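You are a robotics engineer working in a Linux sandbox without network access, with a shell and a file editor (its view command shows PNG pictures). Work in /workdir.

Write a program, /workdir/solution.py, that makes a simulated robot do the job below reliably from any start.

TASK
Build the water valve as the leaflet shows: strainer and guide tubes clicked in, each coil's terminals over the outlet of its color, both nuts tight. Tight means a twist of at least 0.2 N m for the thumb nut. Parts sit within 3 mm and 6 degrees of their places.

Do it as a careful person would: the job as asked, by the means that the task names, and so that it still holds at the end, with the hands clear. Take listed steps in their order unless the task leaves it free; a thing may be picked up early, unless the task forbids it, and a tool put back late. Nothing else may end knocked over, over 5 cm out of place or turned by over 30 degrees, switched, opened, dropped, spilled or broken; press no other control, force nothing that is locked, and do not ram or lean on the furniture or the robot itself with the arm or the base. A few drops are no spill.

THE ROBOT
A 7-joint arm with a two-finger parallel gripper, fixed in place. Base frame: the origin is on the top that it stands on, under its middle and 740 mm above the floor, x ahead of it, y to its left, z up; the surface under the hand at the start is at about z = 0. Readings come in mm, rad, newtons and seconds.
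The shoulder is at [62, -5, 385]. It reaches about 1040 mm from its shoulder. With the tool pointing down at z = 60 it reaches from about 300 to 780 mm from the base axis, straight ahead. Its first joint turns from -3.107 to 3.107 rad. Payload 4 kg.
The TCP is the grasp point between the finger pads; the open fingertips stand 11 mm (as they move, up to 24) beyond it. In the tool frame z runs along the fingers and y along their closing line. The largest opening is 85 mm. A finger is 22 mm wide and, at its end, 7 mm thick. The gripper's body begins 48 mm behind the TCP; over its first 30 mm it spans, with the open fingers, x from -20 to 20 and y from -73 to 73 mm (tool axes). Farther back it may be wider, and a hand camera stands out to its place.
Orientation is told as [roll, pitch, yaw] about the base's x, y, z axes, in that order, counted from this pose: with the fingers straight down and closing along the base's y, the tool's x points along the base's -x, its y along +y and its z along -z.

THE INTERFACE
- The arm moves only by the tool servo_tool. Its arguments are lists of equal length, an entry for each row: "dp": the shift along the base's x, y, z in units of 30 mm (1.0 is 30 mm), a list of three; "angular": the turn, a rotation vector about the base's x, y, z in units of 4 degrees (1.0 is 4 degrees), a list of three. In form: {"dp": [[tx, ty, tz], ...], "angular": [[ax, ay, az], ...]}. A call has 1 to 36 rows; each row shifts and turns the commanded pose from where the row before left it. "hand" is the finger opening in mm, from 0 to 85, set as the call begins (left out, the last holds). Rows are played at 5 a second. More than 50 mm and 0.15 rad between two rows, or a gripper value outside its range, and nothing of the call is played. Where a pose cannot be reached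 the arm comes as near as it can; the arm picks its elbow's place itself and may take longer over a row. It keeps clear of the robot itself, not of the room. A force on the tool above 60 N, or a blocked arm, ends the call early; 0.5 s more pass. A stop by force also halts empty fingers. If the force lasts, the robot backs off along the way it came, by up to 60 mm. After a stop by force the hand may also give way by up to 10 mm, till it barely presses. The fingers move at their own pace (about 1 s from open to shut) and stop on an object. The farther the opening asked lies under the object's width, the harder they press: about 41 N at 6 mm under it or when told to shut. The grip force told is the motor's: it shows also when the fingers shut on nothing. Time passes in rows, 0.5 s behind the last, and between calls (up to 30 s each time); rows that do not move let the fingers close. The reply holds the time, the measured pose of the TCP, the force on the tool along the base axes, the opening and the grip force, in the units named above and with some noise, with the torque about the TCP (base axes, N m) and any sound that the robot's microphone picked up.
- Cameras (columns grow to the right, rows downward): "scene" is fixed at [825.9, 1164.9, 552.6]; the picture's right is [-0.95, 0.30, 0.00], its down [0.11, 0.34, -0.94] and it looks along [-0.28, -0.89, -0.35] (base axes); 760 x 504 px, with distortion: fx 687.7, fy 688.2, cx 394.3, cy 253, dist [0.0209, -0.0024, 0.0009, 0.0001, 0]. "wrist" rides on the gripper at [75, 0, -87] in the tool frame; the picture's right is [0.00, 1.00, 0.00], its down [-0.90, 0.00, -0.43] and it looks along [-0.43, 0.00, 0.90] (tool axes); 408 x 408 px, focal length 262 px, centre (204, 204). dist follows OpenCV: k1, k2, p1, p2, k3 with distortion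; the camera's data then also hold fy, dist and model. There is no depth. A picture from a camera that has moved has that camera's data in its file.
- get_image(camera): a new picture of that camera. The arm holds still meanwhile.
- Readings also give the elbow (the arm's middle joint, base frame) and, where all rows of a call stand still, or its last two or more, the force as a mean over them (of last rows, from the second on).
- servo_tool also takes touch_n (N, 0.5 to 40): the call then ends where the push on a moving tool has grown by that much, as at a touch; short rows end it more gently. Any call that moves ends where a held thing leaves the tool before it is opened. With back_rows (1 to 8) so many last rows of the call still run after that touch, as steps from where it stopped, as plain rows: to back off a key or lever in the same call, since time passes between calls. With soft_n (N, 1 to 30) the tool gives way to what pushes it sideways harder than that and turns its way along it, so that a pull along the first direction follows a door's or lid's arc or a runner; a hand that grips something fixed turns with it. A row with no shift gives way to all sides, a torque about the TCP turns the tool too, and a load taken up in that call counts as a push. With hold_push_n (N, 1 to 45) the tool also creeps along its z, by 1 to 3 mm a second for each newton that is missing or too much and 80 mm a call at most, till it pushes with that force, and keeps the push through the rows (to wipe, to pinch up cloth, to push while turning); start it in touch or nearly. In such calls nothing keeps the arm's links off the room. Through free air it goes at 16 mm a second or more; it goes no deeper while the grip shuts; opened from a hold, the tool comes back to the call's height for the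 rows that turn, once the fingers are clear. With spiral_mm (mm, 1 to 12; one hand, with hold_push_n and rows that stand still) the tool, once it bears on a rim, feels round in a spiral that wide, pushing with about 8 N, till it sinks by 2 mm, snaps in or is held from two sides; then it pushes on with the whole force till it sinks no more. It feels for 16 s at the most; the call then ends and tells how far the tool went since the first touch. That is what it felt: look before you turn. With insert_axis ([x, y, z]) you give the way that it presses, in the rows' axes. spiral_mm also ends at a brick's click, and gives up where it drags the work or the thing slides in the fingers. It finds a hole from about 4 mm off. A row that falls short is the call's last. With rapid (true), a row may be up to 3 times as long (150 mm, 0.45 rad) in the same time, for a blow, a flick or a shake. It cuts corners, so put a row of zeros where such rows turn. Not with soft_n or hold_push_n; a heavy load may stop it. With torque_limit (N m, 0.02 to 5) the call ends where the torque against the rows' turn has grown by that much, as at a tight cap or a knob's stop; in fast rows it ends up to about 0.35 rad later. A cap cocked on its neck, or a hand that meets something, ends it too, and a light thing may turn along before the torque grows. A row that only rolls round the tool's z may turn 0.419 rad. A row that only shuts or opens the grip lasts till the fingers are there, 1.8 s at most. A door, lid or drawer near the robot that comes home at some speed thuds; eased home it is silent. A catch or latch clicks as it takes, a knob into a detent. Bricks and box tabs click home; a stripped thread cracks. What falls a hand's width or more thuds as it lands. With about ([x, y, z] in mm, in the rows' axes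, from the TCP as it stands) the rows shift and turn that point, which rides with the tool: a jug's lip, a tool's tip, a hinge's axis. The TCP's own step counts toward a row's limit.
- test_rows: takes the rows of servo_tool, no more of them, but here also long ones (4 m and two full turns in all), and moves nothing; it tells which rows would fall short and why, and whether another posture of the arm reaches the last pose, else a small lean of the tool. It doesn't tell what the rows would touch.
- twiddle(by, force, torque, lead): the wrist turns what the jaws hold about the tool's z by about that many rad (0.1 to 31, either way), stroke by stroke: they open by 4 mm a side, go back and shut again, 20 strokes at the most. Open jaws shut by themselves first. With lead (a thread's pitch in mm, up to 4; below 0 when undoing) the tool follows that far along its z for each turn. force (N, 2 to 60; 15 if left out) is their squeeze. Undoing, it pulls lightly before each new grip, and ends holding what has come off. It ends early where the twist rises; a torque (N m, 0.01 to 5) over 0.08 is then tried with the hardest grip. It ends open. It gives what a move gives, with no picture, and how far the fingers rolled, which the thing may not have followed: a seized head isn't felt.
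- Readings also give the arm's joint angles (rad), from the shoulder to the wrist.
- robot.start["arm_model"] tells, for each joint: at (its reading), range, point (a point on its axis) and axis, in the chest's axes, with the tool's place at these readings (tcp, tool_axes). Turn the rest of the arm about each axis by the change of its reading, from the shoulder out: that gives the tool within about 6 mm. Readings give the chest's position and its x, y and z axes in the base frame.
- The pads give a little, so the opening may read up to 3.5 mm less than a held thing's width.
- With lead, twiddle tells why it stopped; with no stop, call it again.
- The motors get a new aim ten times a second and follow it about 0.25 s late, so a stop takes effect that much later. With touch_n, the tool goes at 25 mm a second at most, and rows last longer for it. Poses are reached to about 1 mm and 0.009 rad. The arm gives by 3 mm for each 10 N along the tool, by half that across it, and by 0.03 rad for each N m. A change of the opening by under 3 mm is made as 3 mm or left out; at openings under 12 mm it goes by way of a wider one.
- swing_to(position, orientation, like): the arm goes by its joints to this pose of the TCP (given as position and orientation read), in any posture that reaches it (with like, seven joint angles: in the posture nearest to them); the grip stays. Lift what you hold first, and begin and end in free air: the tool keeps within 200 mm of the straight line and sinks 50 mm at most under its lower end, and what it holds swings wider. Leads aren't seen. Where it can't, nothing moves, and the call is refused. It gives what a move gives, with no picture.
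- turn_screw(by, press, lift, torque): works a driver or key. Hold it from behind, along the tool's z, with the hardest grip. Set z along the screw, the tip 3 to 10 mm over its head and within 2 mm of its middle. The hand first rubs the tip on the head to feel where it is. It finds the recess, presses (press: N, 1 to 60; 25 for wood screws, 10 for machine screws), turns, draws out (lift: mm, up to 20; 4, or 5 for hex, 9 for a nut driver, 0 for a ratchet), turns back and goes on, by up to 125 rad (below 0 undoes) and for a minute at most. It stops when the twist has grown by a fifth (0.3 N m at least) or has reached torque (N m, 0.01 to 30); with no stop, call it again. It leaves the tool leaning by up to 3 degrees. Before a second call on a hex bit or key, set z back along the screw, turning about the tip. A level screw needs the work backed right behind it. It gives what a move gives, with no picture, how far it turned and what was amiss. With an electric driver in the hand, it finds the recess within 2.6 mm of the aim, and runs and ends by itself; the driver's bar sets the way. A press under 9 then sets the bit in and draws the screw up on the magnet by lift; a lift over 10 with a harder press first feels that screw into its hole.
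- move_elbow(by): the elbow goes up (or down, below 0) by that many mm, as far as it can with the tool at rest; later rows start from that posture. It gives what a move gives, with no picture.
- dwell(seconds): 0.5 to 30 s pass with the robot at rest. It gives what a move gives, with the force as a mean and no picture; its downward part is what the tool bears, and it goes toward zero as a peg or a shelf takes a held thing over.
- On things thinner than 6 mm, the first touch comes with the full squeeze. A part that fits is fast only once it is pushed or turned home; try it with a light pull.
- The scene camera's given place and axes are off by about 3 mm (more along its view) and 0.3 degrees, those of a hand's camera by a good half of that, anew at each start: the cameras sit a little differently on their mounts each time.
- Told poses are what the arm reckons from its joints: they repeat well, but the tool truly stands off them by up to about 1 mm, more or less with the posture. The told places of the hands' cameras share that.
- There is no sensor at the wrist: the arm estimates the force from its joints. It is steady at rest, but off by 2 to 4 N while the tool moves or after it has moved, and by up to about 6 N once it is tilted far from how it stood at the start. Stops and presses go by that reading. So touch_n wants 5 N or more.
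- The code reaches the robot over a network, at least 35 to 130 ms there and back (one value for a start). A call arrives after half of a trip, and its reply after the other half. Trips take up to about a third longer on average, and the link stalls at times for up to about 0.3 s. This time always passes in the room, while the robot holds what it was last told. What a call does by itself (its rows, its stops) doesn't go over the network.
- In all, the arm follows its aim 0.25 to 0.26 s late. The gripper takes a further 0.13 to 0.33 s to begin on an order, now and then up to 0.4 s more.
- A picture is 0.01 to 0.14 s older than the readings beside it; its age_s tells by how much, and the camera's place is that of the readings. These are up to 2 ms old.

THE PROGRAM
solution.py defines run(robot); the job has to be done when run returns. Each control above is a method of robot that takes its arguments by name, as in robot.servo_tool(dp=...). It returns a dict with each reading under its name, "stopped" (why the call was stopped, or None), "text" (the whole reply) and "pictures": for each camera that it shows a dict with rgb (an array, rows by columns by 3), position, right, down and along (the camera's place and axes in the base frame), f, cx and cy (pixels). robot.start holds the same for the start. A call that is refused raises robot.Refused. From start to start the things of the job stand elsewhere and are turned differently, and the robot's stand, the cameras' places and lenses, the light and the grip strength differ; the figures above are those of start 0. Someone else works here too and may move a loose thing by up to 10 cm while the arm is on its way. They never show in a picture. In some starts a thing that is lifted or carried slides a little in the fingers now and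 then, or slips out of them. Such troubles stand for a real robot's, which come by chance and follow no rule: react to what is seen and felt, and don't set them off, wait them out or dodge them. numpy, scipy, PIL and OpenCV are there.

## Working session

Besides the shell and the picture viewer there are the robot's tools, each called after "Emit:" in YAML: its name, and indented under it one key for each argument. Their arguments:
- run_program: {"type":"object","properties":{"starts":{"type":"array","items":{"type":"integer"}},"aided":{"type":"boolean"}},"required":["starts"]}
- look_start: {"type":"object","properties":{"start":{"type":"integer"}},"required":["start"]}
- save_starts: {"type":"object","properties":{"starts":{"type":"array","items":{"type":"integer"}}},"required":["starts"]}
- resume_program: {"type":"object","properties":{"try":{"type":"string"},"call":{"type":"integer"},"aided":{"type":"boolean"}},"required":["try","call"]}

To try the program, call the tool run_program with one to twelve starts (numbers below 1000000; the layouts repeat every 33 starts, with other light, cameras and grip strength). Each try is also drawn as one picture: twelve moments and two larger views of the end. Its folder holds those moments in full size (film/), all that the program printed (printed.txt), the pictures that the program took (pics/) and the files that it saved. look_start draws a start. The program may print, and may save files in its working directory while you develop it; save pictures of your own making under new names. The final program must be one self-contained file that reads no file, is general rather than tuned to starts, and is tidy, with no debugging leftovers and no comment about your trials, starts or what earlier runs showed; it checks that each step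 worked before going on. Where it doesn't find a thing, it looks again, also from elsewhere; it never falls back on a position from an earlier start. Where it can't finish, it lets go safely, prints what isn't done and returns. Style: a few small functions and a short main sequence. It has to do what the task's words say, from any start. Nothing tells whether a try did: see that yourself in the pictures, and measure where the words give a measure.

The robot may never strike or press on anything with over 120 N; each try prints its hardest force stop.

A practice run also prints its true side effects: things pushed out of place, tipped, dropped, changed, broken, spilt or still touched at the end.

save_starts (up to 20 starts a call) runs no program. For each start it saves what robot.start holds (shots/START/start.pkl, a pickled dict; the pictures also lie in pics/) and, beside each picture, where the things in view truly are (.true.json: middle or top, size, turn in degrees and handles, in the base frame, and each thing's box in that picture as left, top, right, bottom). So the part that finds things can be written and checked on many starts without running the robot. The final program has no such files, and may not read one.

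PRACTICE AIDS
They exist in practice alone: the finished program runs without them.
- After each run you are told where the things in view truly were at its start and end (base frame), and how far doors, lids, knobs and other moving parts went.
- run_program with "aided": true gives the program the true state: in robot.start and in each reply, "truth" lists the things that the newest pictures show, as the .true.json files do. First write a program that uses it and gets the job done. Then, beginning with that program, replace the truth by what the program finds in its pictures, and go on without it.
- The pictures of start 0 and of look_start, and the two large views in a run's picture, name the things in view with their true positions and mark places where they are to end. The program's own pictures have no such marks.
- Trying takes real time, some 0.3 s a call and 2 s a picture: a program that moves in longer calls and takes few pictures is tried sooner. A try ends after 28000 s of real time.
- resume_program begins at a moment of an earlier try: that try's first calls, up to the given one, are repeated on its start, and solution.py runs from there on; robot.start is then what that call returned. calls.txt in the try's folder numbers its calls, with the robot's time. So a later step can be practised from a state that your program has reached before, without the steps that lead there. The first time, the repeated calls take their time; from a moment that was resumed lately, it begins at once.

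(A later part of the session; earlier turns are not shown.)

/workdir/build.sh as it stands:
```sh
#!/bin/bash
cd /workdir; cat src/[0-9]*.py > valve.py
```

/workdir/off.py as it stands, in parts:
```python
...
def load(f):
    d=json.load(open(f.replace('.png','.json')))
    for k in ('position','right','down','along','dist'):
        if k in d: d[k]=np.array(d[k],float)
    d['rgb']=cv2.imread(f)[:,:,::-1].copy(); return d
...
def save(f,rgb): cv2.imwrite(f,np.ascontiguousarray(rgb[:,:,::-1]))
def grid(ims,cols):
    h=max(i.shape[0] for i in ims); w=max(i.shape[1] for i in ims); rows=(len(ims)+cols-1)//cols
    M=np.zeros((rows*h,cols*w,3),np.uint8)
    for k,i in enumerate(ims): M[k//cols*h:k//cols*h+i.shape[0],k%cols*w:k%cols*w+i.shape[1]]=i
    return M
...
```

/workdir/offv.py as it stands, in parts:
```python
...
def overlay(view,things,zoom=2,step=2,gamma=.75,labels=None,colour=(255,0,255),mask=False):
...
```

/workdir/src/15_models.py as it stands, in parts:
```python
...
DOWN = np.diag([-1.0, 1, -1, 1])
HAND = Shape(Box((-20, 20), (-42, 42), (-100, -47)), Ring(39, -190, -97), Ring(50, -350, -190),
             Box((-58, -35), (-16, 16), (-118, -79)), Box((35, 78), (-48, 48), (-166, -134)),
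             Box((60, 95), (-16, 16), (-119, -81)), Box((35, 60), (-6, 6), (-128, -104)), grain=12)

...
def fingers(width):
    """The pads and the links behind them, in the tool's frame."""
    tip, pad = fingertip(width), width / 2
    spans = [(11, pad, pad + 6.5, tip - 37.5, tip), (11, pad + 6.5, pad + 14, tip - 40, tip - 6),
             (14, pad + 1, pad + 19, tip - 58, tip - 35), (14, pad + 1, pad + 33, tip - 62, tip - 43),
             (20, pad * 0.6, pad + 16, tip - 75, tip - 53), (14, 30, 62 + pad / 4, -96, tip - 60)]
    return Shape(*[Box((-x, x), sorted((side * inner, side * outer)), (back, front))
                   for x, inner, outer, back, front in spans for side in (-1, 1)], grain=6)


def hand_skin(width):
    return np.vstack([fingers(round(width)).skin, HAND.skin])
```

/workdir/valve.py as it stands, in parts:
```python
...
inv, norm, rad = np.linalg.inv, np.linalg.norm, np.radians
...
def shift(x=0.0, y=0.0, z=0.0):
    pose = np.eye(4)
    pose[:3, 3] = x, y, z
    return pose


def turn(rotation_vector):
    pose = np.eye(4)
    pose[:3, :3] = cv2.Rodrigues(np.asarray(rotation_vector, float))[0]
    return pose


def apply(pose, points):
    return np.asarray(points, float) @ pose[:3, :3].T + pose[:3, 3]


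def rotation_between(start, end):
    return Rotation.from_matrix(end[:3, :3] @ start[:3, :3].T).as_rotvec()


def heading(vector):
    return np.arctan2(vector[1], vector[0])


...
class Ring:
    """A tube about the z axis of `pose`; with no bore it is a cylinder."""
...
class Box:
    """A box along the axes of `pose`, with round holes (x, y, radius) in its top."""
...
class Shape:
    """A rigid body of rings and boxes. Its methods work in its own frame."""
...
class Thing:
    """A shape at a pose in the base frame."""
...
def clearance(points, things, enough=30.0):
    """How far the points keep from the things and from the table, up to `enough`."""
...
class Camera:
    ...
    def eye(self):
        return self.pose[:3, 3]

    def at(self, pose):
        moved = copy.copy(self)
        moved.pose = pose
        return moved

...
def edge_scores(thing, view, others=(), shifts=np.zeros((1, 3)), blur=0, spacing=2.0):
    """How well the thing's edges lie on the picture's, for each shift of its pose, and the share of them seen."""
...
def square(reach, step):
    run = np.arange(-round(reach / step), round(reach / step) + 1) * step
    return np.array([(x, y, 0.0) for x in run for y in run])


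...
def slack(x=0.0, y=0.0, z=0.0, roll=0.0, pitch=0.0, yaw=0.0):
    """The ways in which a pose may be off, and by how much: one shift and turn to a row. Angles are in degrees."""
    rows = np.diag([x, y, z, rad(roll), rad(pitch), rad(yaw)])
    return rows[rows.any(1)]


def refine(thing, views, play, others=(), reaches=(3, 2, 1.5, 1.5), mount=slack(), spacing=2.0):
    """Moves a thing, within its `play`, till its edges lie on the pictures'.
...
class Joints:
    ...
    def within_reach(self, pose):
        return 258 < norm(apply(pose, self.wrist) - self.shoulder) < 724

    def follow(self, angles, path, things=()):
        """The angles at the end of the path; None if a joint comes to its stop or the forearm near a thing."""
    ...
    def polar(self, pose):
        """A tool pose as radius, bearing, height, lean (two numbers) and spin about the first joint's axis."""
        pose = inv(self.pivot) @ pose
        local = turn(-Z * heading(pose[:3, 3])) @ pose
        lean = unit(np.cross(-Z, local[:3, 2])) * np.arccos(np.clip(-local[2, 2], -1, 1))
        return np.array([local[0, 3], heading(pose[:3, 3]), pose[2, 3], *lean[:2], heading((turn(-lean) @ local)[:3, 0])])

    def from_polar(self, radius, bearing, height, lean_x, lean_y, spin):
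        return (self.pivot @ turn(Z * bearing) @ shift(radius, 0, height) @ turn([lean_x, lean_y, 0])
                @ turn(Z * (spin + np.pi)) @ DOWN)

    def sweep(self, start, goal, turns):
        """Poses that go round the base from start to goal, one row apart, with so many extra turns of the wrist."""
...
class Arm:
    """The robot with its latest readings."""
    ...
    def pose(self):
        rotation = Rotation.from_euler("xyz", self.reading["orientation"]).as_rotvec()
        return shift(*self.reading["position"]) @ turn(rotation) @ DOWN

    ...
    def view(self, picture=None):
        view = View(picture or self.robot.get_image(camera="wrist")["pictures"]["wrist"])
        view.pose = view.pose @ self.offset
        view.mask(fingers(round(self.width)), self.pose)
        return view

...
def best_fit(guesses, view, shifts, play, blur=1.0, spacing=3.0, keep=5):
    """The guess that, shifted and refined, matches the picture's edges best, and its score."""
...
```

Emit:
run_program:
  starts: [3,16,17,30]

```text
start 3: the program ran to its end; ended at 57 s after 28 calls; force stops 0; side effects: none; picture: runs/008_start3/film.png
truly, at the start (base frame, mm): diaphragm middle [456.0, 86.0, 8.0], turned -87.0 degrees; valve plunger middle [466.0, -45.0, 17.0], turned 161.0 degrees; blue coil middle [227.0, -26.0, 14.0], turned -81.0 degrees; diaphragm middle [688.0, 82.0, 8.0], turned -111.0 degrees; valve plunger middle [311.0, -151.0, 20.0], turned -159.0 degrees; green coil middle [256.0, -301.0, 14.0], turned -22.0 degrees; diaphragm middle [689.0, -68.0, 8.0], turned -7.0 degrees; valve plunger middle [241.0, -230.0, 17.0], turned -125.0 degrees; brown coil middle [444.0, -143.0, 14.0], turned 172.0 degrees; coil yoke middle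 [51.0, -260.0, 7.0], turned -126.0 degrees; guide tube middle [645.0, 192.0, 12.0], turned -82.0 degrees; guide tube middle [533.0, -67.0, 12.0], turned -146.0 degrees; guide tube middle [455.0, 215.0, 12.0], turned -173.0 degrees; thumb nut middle [178.0, -344.0, 9.0], turned 138.0 degrees; thumb nut middle [420.0, -203.0, 9.0], turned 79.0 degrees; inlet strainer middle [397.0, 57.0, 14.0], turned 137.0 degrees
truly, at the end (base frame, mm): diaphragm middle [456.0, 86.0, 8.0], turned -87.0 degrees; valve plunger middle [466.0, -45.0, 17.0], turned 161.0 degrees; blue coil middle [227.0, -26.0, 14.0], turned -81.0 degrees; diaphragm middle [688.0, 82.0, 8.0], turned -111.0 degrees; valve plunger middle [311.0, -151.0, 20.0], turned -159.0 degrees; green coil middle [256.0, -301.0, 14.0], turned -22.0 degrees; diaphragm middle [689.0, -68.0, 8.0], turned -7.0 degrees; valve plunger middle [241.0, -230.0, 17.0], turned -125.0 degrees; brown coil middle [444.0, -143.0, 14.0], turned 172.0 degrees; coil yoke middle [51.0, -260.0, 7.0], turned -126.0 degrees; guide tube middle [645.0, 192.0, 12.0], turned -82.0 degrees; guide tube middle [533.0, -67.0, 12.0], turned -146.0 degrees; guide tube middle [455.0, 215.0, 12.0], turned -173.0 degrees; thumb nut middle [178.0, -344.0, 9.0], turned 138.0 degrees; thumb nut middle [420.0, -203.0, 9.0], turned 79.0 degrees; inlet strainer middle [397.0, 57.0, 14.0], turned 137.0 degrees
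began 07:43:56
go 6 t 10.0 err [-0.4  0.1  0.5] qerr [-0.12 -0.02 -0.16 -0.01  0.18 -0.03 -0.19] q [-0.16  0.47  0.34  2.35 -0.42  0.37 -1.56] None 
go 14 t 13.8 err [ 0.2 -0.2 -0.5] qerr [ 0.01 -0.    0.01  0.   -0.03 -0.01  0.03] q [-0.56  0.47 -0.18  2.34  0.23  0.34 -0.23] None 
go 14 t 17.6 err [-0.3 -0.1 -0.3] qerr [-0.01  0.01 -0.02 -0.    0.02  0.01 -0.01] q [-0.96  0.6  -0.74  2.33  0.87  0.52  1.11] None 
offset [-1.73  2.85  0.77] [ 0.22 -0.12  0.  ]
272 candidates 307 cells 47.93811583518982
go 10 t 21.4 err [-0.3 -0.1 -0.2] qerr [ 0.   -0.    0.01  0.   -0.01 -0.01  0.01] q [-1.7   0.52 -0.58  1.91  0.38  0.82  1.14] None 
unseen 128 184 245
go 19 t 26.2 err [ 0.2  0.3 -0.3] qerr [ 0.    0.01 -0.01 -0.01  0.01  0.01 -0.01] q [ 0.03  0.76 -0.67  1.51  0.52  1.06  0.09] None 
unseen 63 123 225
go 5 t 28.4 err [ 0.3 -0.8  0.5] qerr [ 0.01 -0.    0.02 -0.   -0.02 -0.    0.01] q [-0.14  0.96 -0.55  1.03  0.46  1.27  0.24] None 
unseen 39 95 179
go 11 t 31.6 err [-0.4 -0.   0.3] qerr [-0.03  0.02 -0.04  0.    0.03  0.01 -0.03] q [-0.2   0.5  -1.15  2.24  0.66  0.79  0.78] None 
unseen 26 67 149
go 15 t 35.5 err [0.3 0.5 0.2] qerr [ 0.01 -0.    0.01 -0.   -0.01  0.01  0.  ] q [-2.43  0.47 -1.06  2.23  0.6   0.78  1.84] None 
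unseen 16 26 99
go 4 t 37.3 err [ 0.8 -0.   0.5] qerr [ 0.01 -0.01  0.01 -0.   -0.01 -0.    0.01] q [-1.94  0.68 -1.    1.9   0.69  0.96  1.83] None 
unseen 13 23 79
go 24 t 43.2 err [-0.1 -0.2 -0.6] qerr [ 0.  0.  0. -0. -0.  0.  0.] q [-0.01  0.99 -0.69  1.03  0.58  1.3   0.18] None 
unseen 10 16 58
go 8 t 45.9 err [-0.5 -0.   0.3] qerr [ 0.01 -0.01  0.01  0.   -0.   -0.01  0.  ] q [-0.41  0.38 -0.87  2.24  0.46  0.7  -0.  ] None 
unseen 10 16 41
go 9 t 48.7 err [ 0.3 -0.2  0.4] qerr [-0.01  0.   -0.01  0.    0.01  0.   -0.01] q [-0.09  0.93 -0.42  1.03  0.34  1.24 -0.7 ] None 
unseen 10 13 29
go 26 t 54.9 err [0.  0.9 0.3] qerr [-0. -0. -0.  0.  0.  0.  0.] q [-1.58  0.44 -0.02  1.93  0.01  0.77 -0.51] None 
unseen 10 12 16
go 4 t 56.7 err [ 0.7 -1.2 -0.2] qerr [ 0.02  0.    0.02 -0.01 -0.02  0.01  0.01] q [-1.35  0.65 -0.06  1.53  0.04  0.96 -0.54] None 
unseen 10 10 13
ended 07:46:04 127.88986110687256

start 16: the program ran to its end; ended at 57 s after 28 calls; force stops 0; side effects: none; picture: runs/008_start16/film.png
truly, at the start (base frame, mm): diaphragm middle [700.0, 96.0, 8.0], turned 71.0 degrees; valve plunger middle [618.0, 251.0, 22.0], turned -39.0 degrees; blue coil middle [288.0, -145.0, 14.0], turned -86.0 degrees; diaphragm middle [369.0, 282.0, 8.0], turned 32.0 degrees; valve plunger middle [564.0, 140.0, 17.0], turned 40.0 degrees; green coil middle [219.0, -180.0, 14.0], turned -78.0 degrees; diaphragm middle [409.0, 188.0, 8.0], turned 123.0 degrees; valve plunger middle [302.0, 121.0, 17.0], turned -48.0 degrees; brown coil middle [449.0, -101.0, 14.0], turned -29.0 degrees; coil yoke middle [270.0, -367.0, 7.0], turned -116.0 degrees; guide tube middle [268.0, 197.0, 12.0], turned -104.0 degrees; guide tube middle [587.0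, 56.0, 12.0], turned 35.0 degrees; guide tube middle [532.0, 283.0, 12.0], turned -77.0 degrees; thumb nut middle [494.0, -12.0, 9.0], turned -176.0 degrees; thumb nut middle [320.0, -208.0, 9.0], turned -33.0 degrees; inlet strainer middle [512.0, 103.0, 14.0], turned -64.0 degrees
truly, at the end (base frame, mm): diaphragm middle [700.0, 96.0, 8.0], turned 71.0 degrees; valve plunger middle [618.0, 251.0, 22.0], turned -39.0 degrees; blue coil middle [288.0, -145.0, 14.0], turned -86.0 degrees; diaphragm middle [369.0, 282.0, 8.0], turned 32.0 degrees; valve plunger middle [564.0, 140.0, 17.0], turned 40.0 degrees; green coil middle [219.0, -180.0, 14.0], turned -78.0 degrees; diaphragm middle [409.0, 188.0, 8.0], turned 123.0 degrees; valve plunger middle [302.0, 121.0, 17.0], turned -48.0 degrees; brown coil middle [449.0, -101.0, 14.0], turned -29.0 degrees; coil yoke middle [270.0, -367.0, 7.0], turned -116.0 degrees; guide tube middle [268.0, 197.0, 12.0], turned -104.0 degrees; guide tube middle [587.0, 56.0, 12.0], turned 35.0 degrees; guide tube middle [532.0, 283.0, 12.0], turned -77.0 degrees; thumb nut middle [494.0, -12.0, 9.0], turned -176.0 degrees; thumb nut middle [320.0, -208.0, 9.0], turned -33.0 degrees; inlet strainer middle [512.0, 103.0, 14.0], turned -64.0 degrees
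began 07:43:54
go 9 t 11.2 err [-0.3 -0.6  0.3] qerr [-0.03 -0.   -0.03 -0.    0.02 -0.   -0.02] q [ 0.23  0.5   0.16  2.25 -0.2   0.41  2.22] None 
go 14 t 14.8 err [ 0.3 -0.4  0.1] qerr [ 0.01  0.01  0.02 -0.01 -0.01  0.02  0.01] q [ 0.66  0.59  0.74  2.26 -0.77  0.57  0.8 ] None 
go 14 t 18.5 err [ 0.1 -0.1  0.1] qerr [ 0.   -0.   -0.    0.   -0.   -0.01  0.  ] q [ 0.93  0.82  1.22  2.27 -1.09  0.88 -0.84] None 
offset [0.05 0.77 1.53] [ 0.23 -0.21 -0.05]
261 candidates 311 cells 48.28132176399231
go 7 t 21.5 err [-0.5  0.5 -0.1] qerr [-0.01 -0.01 -0.02 -0.01  0.01 -0.   -0.  ] q [ 0.7   1.11  1.21  1.07 -1.    1.51 -1.97] None 
unseen 121 177 249
go 19 t 26.1 err [-0.   0.4  0. ] qerr [-0.   -0.    0.    0.   -0.01 -0.    0.01] q [-0.14  0.46  1.27  2.29 -0.64  0.81  0.27] None 
unseen 59 110 234
go 27 t 32.4 err [ 0.4 -0.9  0.2] qerr [-0.   -0.   -0.01  0.    0.01 -0.   -0.01] q [ 0.8   0.64  0.11  1.55 -0.08  0.96  1.57] None 
unseen 31 63 196
go 5 t 34.4 err [-0.4 -0.7 -0.1] qerr [-0.01 -0.   -0.    0.   -0.01 -0.    0.01] q [ 0.87  0.24  0.08  2.26 -0.04  0.63  1.55] None 
unseen 18 49 169
go 12 t 37.6 err [0.1 0.9 0.6] qerr [ 0.   -0.   -0.   -0.    0.01  0.   -0.  ] q [-0.59  0.27  0.6   2.27 -0.24  0.66  2.79] None 
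unseen 13 46 110
go 19 t 42.8 err [ 0.  -0.4  0.2] qerr [ 0.01  0.    0.02  0.   -0.01  0.    0.  ] q [ 0.34  0.89  0.17  1.05 -0.14  1.22  2.58] None 
unseen 11 30 62
go 3 t 44.3 err [-0.1  0.6 -0.1] qerr [ 0.  0.  0. -0. -0.  0.  0.] q [ 0.5   0.89  0.13  1.05 -0.11  1.21  2.57] None 
unseen 11 20 53
go 17 t 48.6 err [0.6 0.1 0.6] qerr [ 0.   -0.    0.01 -0.   -0.01  0.    0.01] q [-0.06  0.3   0.8   2.28 -0.35  0.68  1.91] None 
unseen 9 16 48
go 14 t 52.4 err [-0.6 -0.4  0.1] qerr [-0.01 -0.   -0.01  0.    0.01 -0.   -0.01] q [ 1.05  0.44  0.21  1.93 -0.12  0.78  1.62] None 
unseen 9 16 30
go 3 t 53.9 err [-0.2 -0.5 -0.5] qerr [ 0.    0.    0.01 -0.   -0.01  0.    0.02] q [ 1.02  0.25  0.26  2.26 -0.12  0.64  1.64] None 
unseen 9 16 26
go 8 t 56.6 err [0.3 0.3 0.8] qerr [ 0.   -0.   -0.    0.    0.01 -0.   -0.01] q [ 0.75  0.89  0.3   1.06 -0.24  1.22  1.64] None 
unseen 9 14 20
ended 07:45:54 120.43060946464539

start 17: the program ran to its end; ended at 56 s after 28 calls; force stops 0; side effects: none; picture: runs/008_start17/film.png
truly, at the start (base frame, mm): diaphragm middle [469.0, -179.0, 8.0], turned -100.0 degrees; valve plunger middle [471.0, -134.0, 17.0], turned -2.0 degrees; blue coil middle [156.0, -407.0, 14.0], turned 76.0 degrees; diaphragm middle [498.0, -253.0, 8.0], turned -68.0 degrees; valve plunger middle [207.0, -329.0, 20.0], turned -105.0 degrees; green coil middle [-53.0, -411.0, 14.0], turned -91.0 degrees; diaphragm middle [265.0, -206.0, 8.0], turned -2.0 degrees; valve plunger middle [547.0, -160.0, 17.0], turned 55.0 degrees; brown coil middle [26.0, -324.0, 14.0], turned -175.0 degrees; coil yoke middle [7.0, -234.0, 7.0], turned -12.0 degrees; guide tube middle [353.0, -355.0, 14.0], turned -154.0 degrees; guide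 tube middle [674.0, -441.0, 12.0], turned 104.0 degrees; guide tube middle [424.0, -397.0, 12.0], turned -111.0 degrees; thumb nut middle [282.0, -399.0, 9.0], turned -98.0 degrees; thumb nut middle [231.0, -418.0, 9.0], turned 71.0 degrees; inlet strainer middle [634.0, -348.0, 12.0], turned 106.0 degrees
truly, at the end (base frame, mm): diaphragm middle [469.0, -179.0, 8.0], turned -100.0 degrees; valve plunger middle [471.0, -134.0, 17.0], turned -2.0 degrees; blue coil middle [156.0, -407.0, 14.0], turned 76.0 degrees; diaphragm middle [498.0, -253.0, 8.0], turned -68.0 degrees; valve plunger middle [207.0, -329.0, 20.0], turned -105.0 degrees; green coil middle [-53.0, -411.0, 14.0], turned -91.0 degrees; diaphragm middle [265.0, -206.0, 8.0], turned -2.0 degrees; valve plunger middle [547.0, -160.0, 17.0], turned 55.0 degrees; brown coil middle [26.0, -324.0, 14.0], turned -175.0 degrees; coil yoke middle [7.0, -234.0, 7.0], turned -12.0 degrees; guide tube middle [353.0, -355.0, 14.0], turned -154.0 degrees; guide tube middle [674.0, -441.0, 12.0], turned 104.0 degrees; guide tube middle [424.0, -397.0, 12.0], turned -111.0 degrees; thumb nut middle [282.0, -399.0, 9.0], turned -98.0 degrees; thumb nut middle [231.0, -418.0, 9.0], turned 71.0 degrees; inlet strainer middle [634.0, -348.0, 12.0], turned 106.0 degrees
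began 07:43:55
go 8 t 10.2 err [-0.6  0.  -0.4] qerr [ 0.01  0.    0.01  0.   -0.01  0.    0.01] q [-0.68  0.56  0.46  2.18 -0.5   0.51 -1.49] None 
go 15 t 14.0 err [-0.1  0.1  0.1] qerr [-0.   -0.   -0.    0.   -0.   -0.    0.01] q [-1.08  0.53 -0.1   2.17  0.11  0.44 -0.1 ] None 
go 14 t 17.6 err [0.4 0.2 0.3] qerr [-0.    0.   -0.01 -0.    0.    0.    0.  ] q [-1.47  0.63 -0.64  2.15  0.71  0.58  1.3 ] None 
offset [-0.23  1.98 -1.01] [0.18 0.13 0.09]
222 candidates 307 cells 47.20339775085449
go 10 t 21.4 err [-0.6  0.4  0.2] qerr [ 0.01 -0.    0.01 -0.   -0.01  0.    0.01] q [-2.19  0.49 -0.42  1.91  0.27  0.8   1.24] None 
unseen 121 173 246
go 19 t 26.1 err [ 0.6 -0.1  0.2] qerr [-0.    0.01 -0.02 -0.01  0.02  0.01 -0.01] q [-0.7   0.94 -0.46  1.02  0.39  1.26  0.28] None 
unseen 56 106 224
go 9 t 28.8 err [-0.4 -0.1 -0.1] qerr [-0.   -0.   -0.    0.01  0.01 -0.01 -0.01] q [-0.81  0.6  -0.85  1.91  0.58  0.89  0.94] None 
unseen 33 73 191
go 6 t 30.9 err [-0.  -1.2  0.4] qerr [-0.01  0.02 -0.05 -0.02  0.05  0.03 -0.02] q [-0.86  1.08 -0.98  1.01  0.84  1.41  2.06] None 
unseen 22 65 148
go 19 t 35.5 err [0.1 1.8 0. ] qerr [ 0.01 -0.01  0.02  0.   -0.02 -0.01  0.02] q [-2.48  0.62 -0.89  1.91  0.61  0.91  1.92] None 
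unseen 16 47 87
go 17 t 39.7 err [-0.3 -0.6  0. ] qerr [ 0.   -0.01  0.    0.   -0.   -0.    0.  ] q [-0.76  0.47 -1.08  2.24  0.61  0.77  0.83] None 
unseen 14 35 56
go 12 t 43.3 err [ 0.2 -0.2 -0.1] qerr [ 0.01 -0.    0.02 -0.   -0.01 -0.    0.01] q [-1.03  1.07 -0.95  1.02  0.81  1.39  2.07] None 
unseen 12 26 50
go 17 t 47.5 err [ 0.7 -0.3  0.3] qerr [-0.01  0.01 -0.02  0.    0.01  0.   -0.01] q [-2.63  0.44 -1.03  2.24  0.57  0.74  1.88] None 
unseen 11 16 41
go 5 t 49.3 err [-0.8 -0.2 -0.6] qerr [ 0.    0.01 -0.   -0.01 -0.    0.01 -0.  ] q [-2.38  0.82 -0.85  1.51  0.65  1.12  1.98] None 
unseen 10 14 33
go 18 t 53.8 err [ 0.   0.7 -0.4] qerr [ 0.01  0.    0.01 -0.    0.01  0.01 -0.01] q [-1.11  0.46 -1.04  2.23  0.59  0.76  0.84] None 
unseen 10 14 29
go 8 t 56.3 err [ 0.1 -0.3 -0.4] qerr [-0. -0. -0.  0.  0. -0.  0.] q [-0.65  1.03 -0.83  1.03  0.7   1.34  1.12] None 
unseen 10 14 24
ended 07:45:59 124.24786257743835

start 30: the program ran to its end; ended at 33 s after 18 calls; force stops 0; side effects: none; picture: runs/008_start30/film.png
truly, at the start (base frame, mm): diaphragm middle [660.0, 249.0, 8.0], turned 25.0 degrees; valve plunger middle [589.0, 226.0, 20.0], turned -42.0 degrees; blue coil middle [406.0, -99.0, 14.0], turned 1.0 degrees; diaphragm middle [730.0, 432.0, 8.0], turned -164.0 degrees; valve plunger middle [640.0, 101.0, 17.0], turned 83.0 degrees; green coil middle [441.0, -19.0, 14.0], turned -159.0 degrees; diaphragm middle [389.0, 186.0, 8.0], turned -82.0 degrees; valve plunger middle [594.0, 358.0, 17.0], turned 14.0 degrees; brown coil middle [386.0, -239.0, 14.0], turned 136.0 degrees; coil yoke middle [338.0, 4.0, 7.0], turned -118.0 degrees; guide tube middle [456.0, 418.0, 12.0], turned 137.0 degrees; guide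 tube middle [791.0, 554.0, 12.0], turned 143.0 degrees; guide tube middle [575.0, 436.0, 12.0], turned 133.0 degrees; thumb nut middle [349.0, -145.0, 9.0], turned -12.0 degrees; thumb nut middle [602.0, 63.0, 9.0], turned 39.0 degrees; inlet strainer middle [730.0, 228.0, 14.0], turned -165.0 degrees
truly, at the end (base frame, mm): diaphragm middle [660.0, 249.0, 8.0], turned 25.0 degrees; valve plunger middle [589.0, 226.0, 20.0], turned -42.0 degrees; blue coil middle [406.0, -99.0, 14.0], turned 1.0 degrees; diaphragm middle [730.0, 432.0, 8.0], turned -164.0 degrees; valve plunger middle [640.0, 101.0, 17.0], turned 83.0 degrees; green coil middle [441.0, -19.0, 14.0], turned -159.0 degrees; diaphragm middle [389.0, 186.0, 8.0], turned -82.0 degrees; valve plunger middle [594.0, 358.0, 17.0], turned 14.0 degrees; brown coil middle [386.0, -239.0, 14.0], turned 136.0 degrees; coil yoke middle [338.0, 4.0, 7.0], turned -118.0 degrees; guide tube middle [456.0, 418.0, 12.0], turned 137.0 degrees; guide tube middle [791.0, 554.0, 12.0], turned 143.0 degrees; guide tube middle [575.0, 436.0, 12.0], turned 133.0 degrees; thumb nut middle [349.0, -145.0, 9.0], turned -12.0 degrees; thumb nut middle [602.0, 63.0, 9.0], turned 39.0 degrees; inlet strainer middle [730.0, 228.0, 14.0], turned -165.0 degrees
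began 07:43:56
go 11 t 10.5 err [ 0.3  0.6 -0.4] qerr [ 0.    0.    0.01 -0.   -0.01  0.    0.01] q [ 0.53  0.74  0.26  1.67 -0.26  0.76 -1.78] None 
go 14 t 14.3 err [0.2 0.3 0. ] qerr [-0. -0. -0.  0.  0. -0. -0.] q [ 0.19  0.76 -0.28  1.66  0.28  0.76 -0.23] None 
go 14 t 18.1 err [ 0.2 -0.6  0. ] qerr [ 0. -0.  0.  0.  0.  0. -0.] q [-0.09  0.9  -0.78  1.64  0.77  0.93  1.38] None 
offset [-0.35  1.09  1.8 ] [ 0.33 -0.13 -0.01]
223 candidates 334 cells 44.440964698791504
go 7 t 21.5 err [-0.5  0.3 -0.4] qerr [ 0.01 -0.01  0.02  0.   -0.02 -0.01  0.02] q [-0.72  0.35 -0.78  2.24  0.39  0.68  1.08] None 
unseen 155 208 260
unseen 155 183 212
unseen 155 183 203
unseen 155 183 203
unseen 155 183 203
unseen 155 183 203
unseen 155 183 203
unseen 155 183 203
unseen 155 183 203
unseen 155 183 203
unseen 155 183 203
ended 07:45:19 83.35841774940491
```

```bash
cd /workdir; ls runs; for d in runs/0{08,09,10,11}*; do echo $d; grep -E "began|ended|offset" $d/printed.txt; done
```

```text
002_start1
004_start14
005_start0
006_start1
007_start1
008_start16
008_start17
008_start3
008_start30
runs/008_start16
began 07:43:54
offset [0.05 0.77 1.53] [ 0.23 -0.21 -0.05]
ended 07:45:54 120.43060946464539
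runs/008_start17
began 07:43:55
offset [-0.23  1.98 -1.01] [0.18 0.13 0.09]
ended 07:45:59 124.24786257743835
runs/008_start3
began 07:43:56
offset [-1.73  2.85  0.77] [ 0.22 -0.12  0.  ]
ended 07:46:04 127.88986110687256
runs/008_start30
began 07:43:56
offset [-0.35  1.09  1.8 ] [ 0.33 -0.13 -0.01]
ended 07:45:19 83.35841774940491
runs/009*
runs/010*
runs/011*grep: runs/009*/printed.txt: No such file or directory
grep: runs/010*/printed.txt: No such file or directory
grep: runs/011*/printed.txt: No such file or directory
```

```bash
cd /workdir
cat > devlog.py <<'E'
"""dev wrapper: logs all calls and replies to log.pkl in the run folder"""
import pickle, time
class Logged:
    def __init__(s,robot,limit=1500):
        s._r=robot; s.start=robot.start; s.Refused=robot.Refused; s._f=open('log.pkl','wb'); s.n=0; s._limit=limit; s._t0=time.time()
        s._put('start',{},robot.start)
    def _put(s,name,kw,r):
        r=dict(r); r['pictures']={c:{k:v for k,v in p.items()} for c,p in r.get('pictures',{}).items()}
        pickle.dump((s.n,name,kw,r,time.time()-s._t0),s._f); s._f.flush()
    def note(s,tag,**data):
        pickle.dump((s.n,'note',dict(tag=tag,**data),{},time.time()-s._t0),s._f); s._f.flush()
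    def __getattr__(s,name):
        def call(**kw):
            if s.n>=s._limit: raise SystemExit('dev call limit')
            r=getattr(s._r,name)(**kw); s.n+=1; s._put(name,kw,r); return r
        return call
def read(run):
    import glob
    f=open((glob.glob(f'/workdir/runs/{run}/log.pkl')+glob.glob(f'/workdir/runs/{run}*/log.pkl'))[0],'rb'); out=[]
    while True:
        try: out.append(pickle.load(f))
        except EOFError: return out
E
cat >> offv.py <<'E'
import devlog,types
def survey(run):
    """world things, offset and the calibrated wrist views of a logged run"""
    L=devlog.read(run); W=[kw for n,name,kw,r,t in L if name=='note' and kw['tag']=='world'][0]
    arm=Arm(types.SimpleNamespace(start=L[0][3])); arm.offset=W['offset']; views=[]
    for n,name,kw,r,t in L:
        if 'position' in r: arm.reading=r
        if 'wrist' in r.get('pictures',{}): views.append(arm.view(r['pictures']['wrist']))
    return [Thing(*t) for t in W['things']],arm,views
E
cat > tmp/t1.py <<'E'
from offv import *
things,arm,views=survey('008_start30')
print(arm.angles,arm.pose[:3,3],arm.joints.polar(arm.pose))
goal=arm.joints.from_polar(620,0.5,230,0,0,0.5)
path=arm.joints.sweep(arm.pose,goal,0)
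print([round(clearance(apply(p,hand_skin(85)),things)) for p in path])
print(arm.joints.follow(arm.angles,path),arm.joints.follow(arm.angles,path,things))
goal=arm.joints.from_polar(730,0.5,230,0,0,0.5); print(arm.joints.within_reach(goal),arm.joints.follow(arm.angles,arm.joints.sweep(arm.pose,goal,0)), norm(apply(goal,arm.joints.wrist)-arm.joints.shoulder))
things,arm,views=survey('008_start3')
off.save('tmp/a.png',off.grid([overlay(v,things[:3],zoom=1,mask=True,step=5) for v in views[:12]],4))
E
python tmp/t1.py
```

```text
[-0.72  0.35 -0.78  2.24  0.39  0.68  1.08] [348.6 -24.2 229.6] [289.51  -0.08 229.6    0.    -0.     1.5 ]
[30, 30, 30, 30, 30, 30, 30, 30, 30, 30, 30]
[ 0.29  0.94 -0.5   1.03  0.42  1.26  0.26] [ 0.29  0.94 -0.5   1.03  0.42  1.26  0.26]
False None 746.1921080969558
```

View /workdir/tmp/a.png

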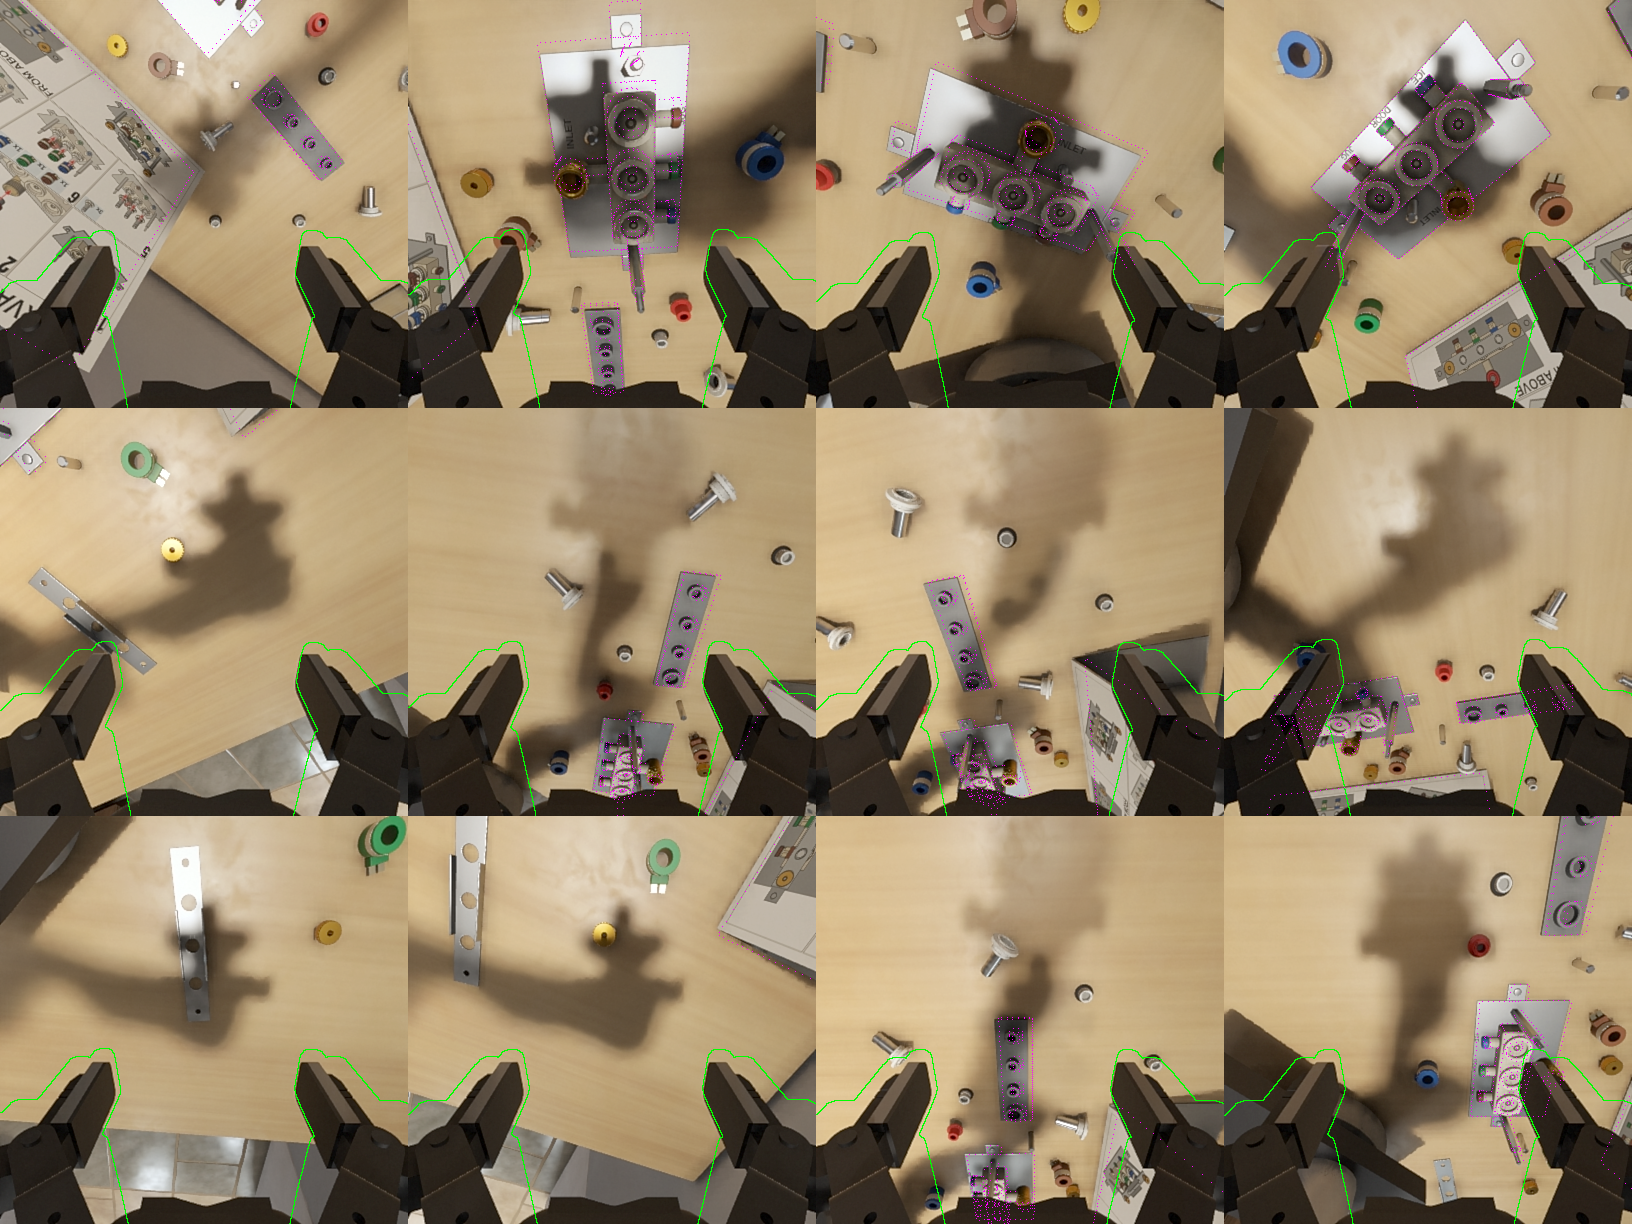

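```bash
cd /workdir; python - <<'E'
s=open('src/15_models.py').read()
s=s.replace('''HAND = Shape(Box((-20, 20), (-42, 42), (-100, -47)), Ring(39, -190, -97), Ring(50, -350, -190),
             Box((-58, -35), (-16, 16), (-118, -79)), Box((35, 78), (-48, 48), (-166, -134)),
''','''HAND = Shape(Ring(39, -190, -97), Ring(50, -350, -190),
             Box((-58, -35), (-16, 16), (-118, -79)), Box((35, 78), (-48, 48), (-166, -134)),
''')
s=s.replace('''"""The pads and the links behind them, in the tool's frame."""''','''"""The pads, the links behind them and the palm, in the tool's frame."""''')
s=s.replace('''for side in (-1, 1)], grain=6)''','''for side in (-1, 1)],
                 Box((-20, 20), (-42, 42), (-100, -47)), grain=6)''')
open('src/15_models.py','w').write(s)
E
./build.sh
cat > tmp/t1.py <<'E'
from offv import *
import time
ims=[]
for s in (3,16,17,30):
    things,arm,views=survey('008_start%d'%s)
    L=devlog.read('008_start%d'%s)
    print([r['pictures']['wrist'].get('age_s') for n,name,kw,r,t in L if 'wrist' in r.get('pictures',{})][:5])
    raw=[v.at(v.pose@inv(arm.offset)) for v in views[1:4]]
    fits=[]
    for v in raw:
        g=[Thing('valve',things[0].pose@turn(Z*rad(a))) for a in (-2,0,2)]
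        th,sc=best_fit(g,v,square(16,1.5),slack(5,5,3,yaw=3),keep=2); fits.append(th)
        print(s,'%.2f'%sc,th.pose[:3,3],np.degrees(heading(th.pose[:,0])).round(2))
    th=Thing('valve',shift(*np.mean([f.pose[:3,3] for f in fits],0)[:2])@turn(Z*heading(fits[1].pose[:,0])))
    th,o=refine(th,raw,slack(10,10,yaw=3),reaches=(5,3,2,1.5,1.5,1.5),mount=slack(2,2,2,.3,.3,.3))
    print('  joint',th.pose[:3,3],o[:3,3],np.degrees(rotation_between(np.eye(4),o)),[edge_scores(th,v.at(v.pose@o))[0][0].round(2) for v in raw])
    if s in(3,16): ims+=[overlay(v.at(v.pose@o),[th],zoom=2,mask=True,step=3)[:600,130:730] for v in raw]
off.save('tmp/a.png',off.grid(ims,3))
E
python tmp/t1.py
```

```text
[0.034, 0.02, 0.035, 0.023, 0.037]
3 0.70 [ 316.76 -100.43    0.35] -134.88
3 0.68 [ 313.19 -102.     -0.39] -135.08
3 0.66 [ 316.56 -104.26   -0.11] -134.77
  joint [ 315.63 -102.17    0.  ] [-0.32  0.07 -0.92] [ 0.48 -0.11 -0.07] [np.float64(0.7), np.float64(0.69), np.float64(0.67)]
[0.051, 0.051, 0.032, 0.046, 0.039]
16 0.70 [386.05  39.55   1.42] -135.05
16 0.72 [385.97  37.79   1.37] -135.13
16 0.70 [384.81  38.14   1.76] -134.96
  joint [385.52  38.59   0.  ] [0.09 0.76 1.52] [ 0.23 -0.22 -0.06] [np.float64(0.7), np.float64(0.71), np.float64(0.71)]
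[0.039, 0.023, 0.035, 0.047, 0.016]
17 0.67 [ 248.89 -296.32   -1.36] 179.89
17 0.69 [ 250.14 -296.4    -1.81] 179.77
17 0.69 [ 249.46 -295.19   -0.97] 179.81
  joint [ 249.44 -296.05    0.  ] [-0.3   1.97 -1.  ] [0.18 0.15 0.1 ] [np.float64(0.67), np.float64(0.7), np.float64(0.69)]
[0.031, 0.049, 0.031, 0.032, 0.046]
30 0.69 [526.   179.55   1.86] -134.8
30 0.70 [527.61 179.25   1.69] -134.96
30 0.72 [526.98 181.04   1.69] -134.9
  joint [526.8  180.01   0.  ] [-0.34  1.1   1.81] [ 0.33 -0.13 -0.01] [np.float64(0.7), np.float64(0.71), np.float64(0.72)]
```

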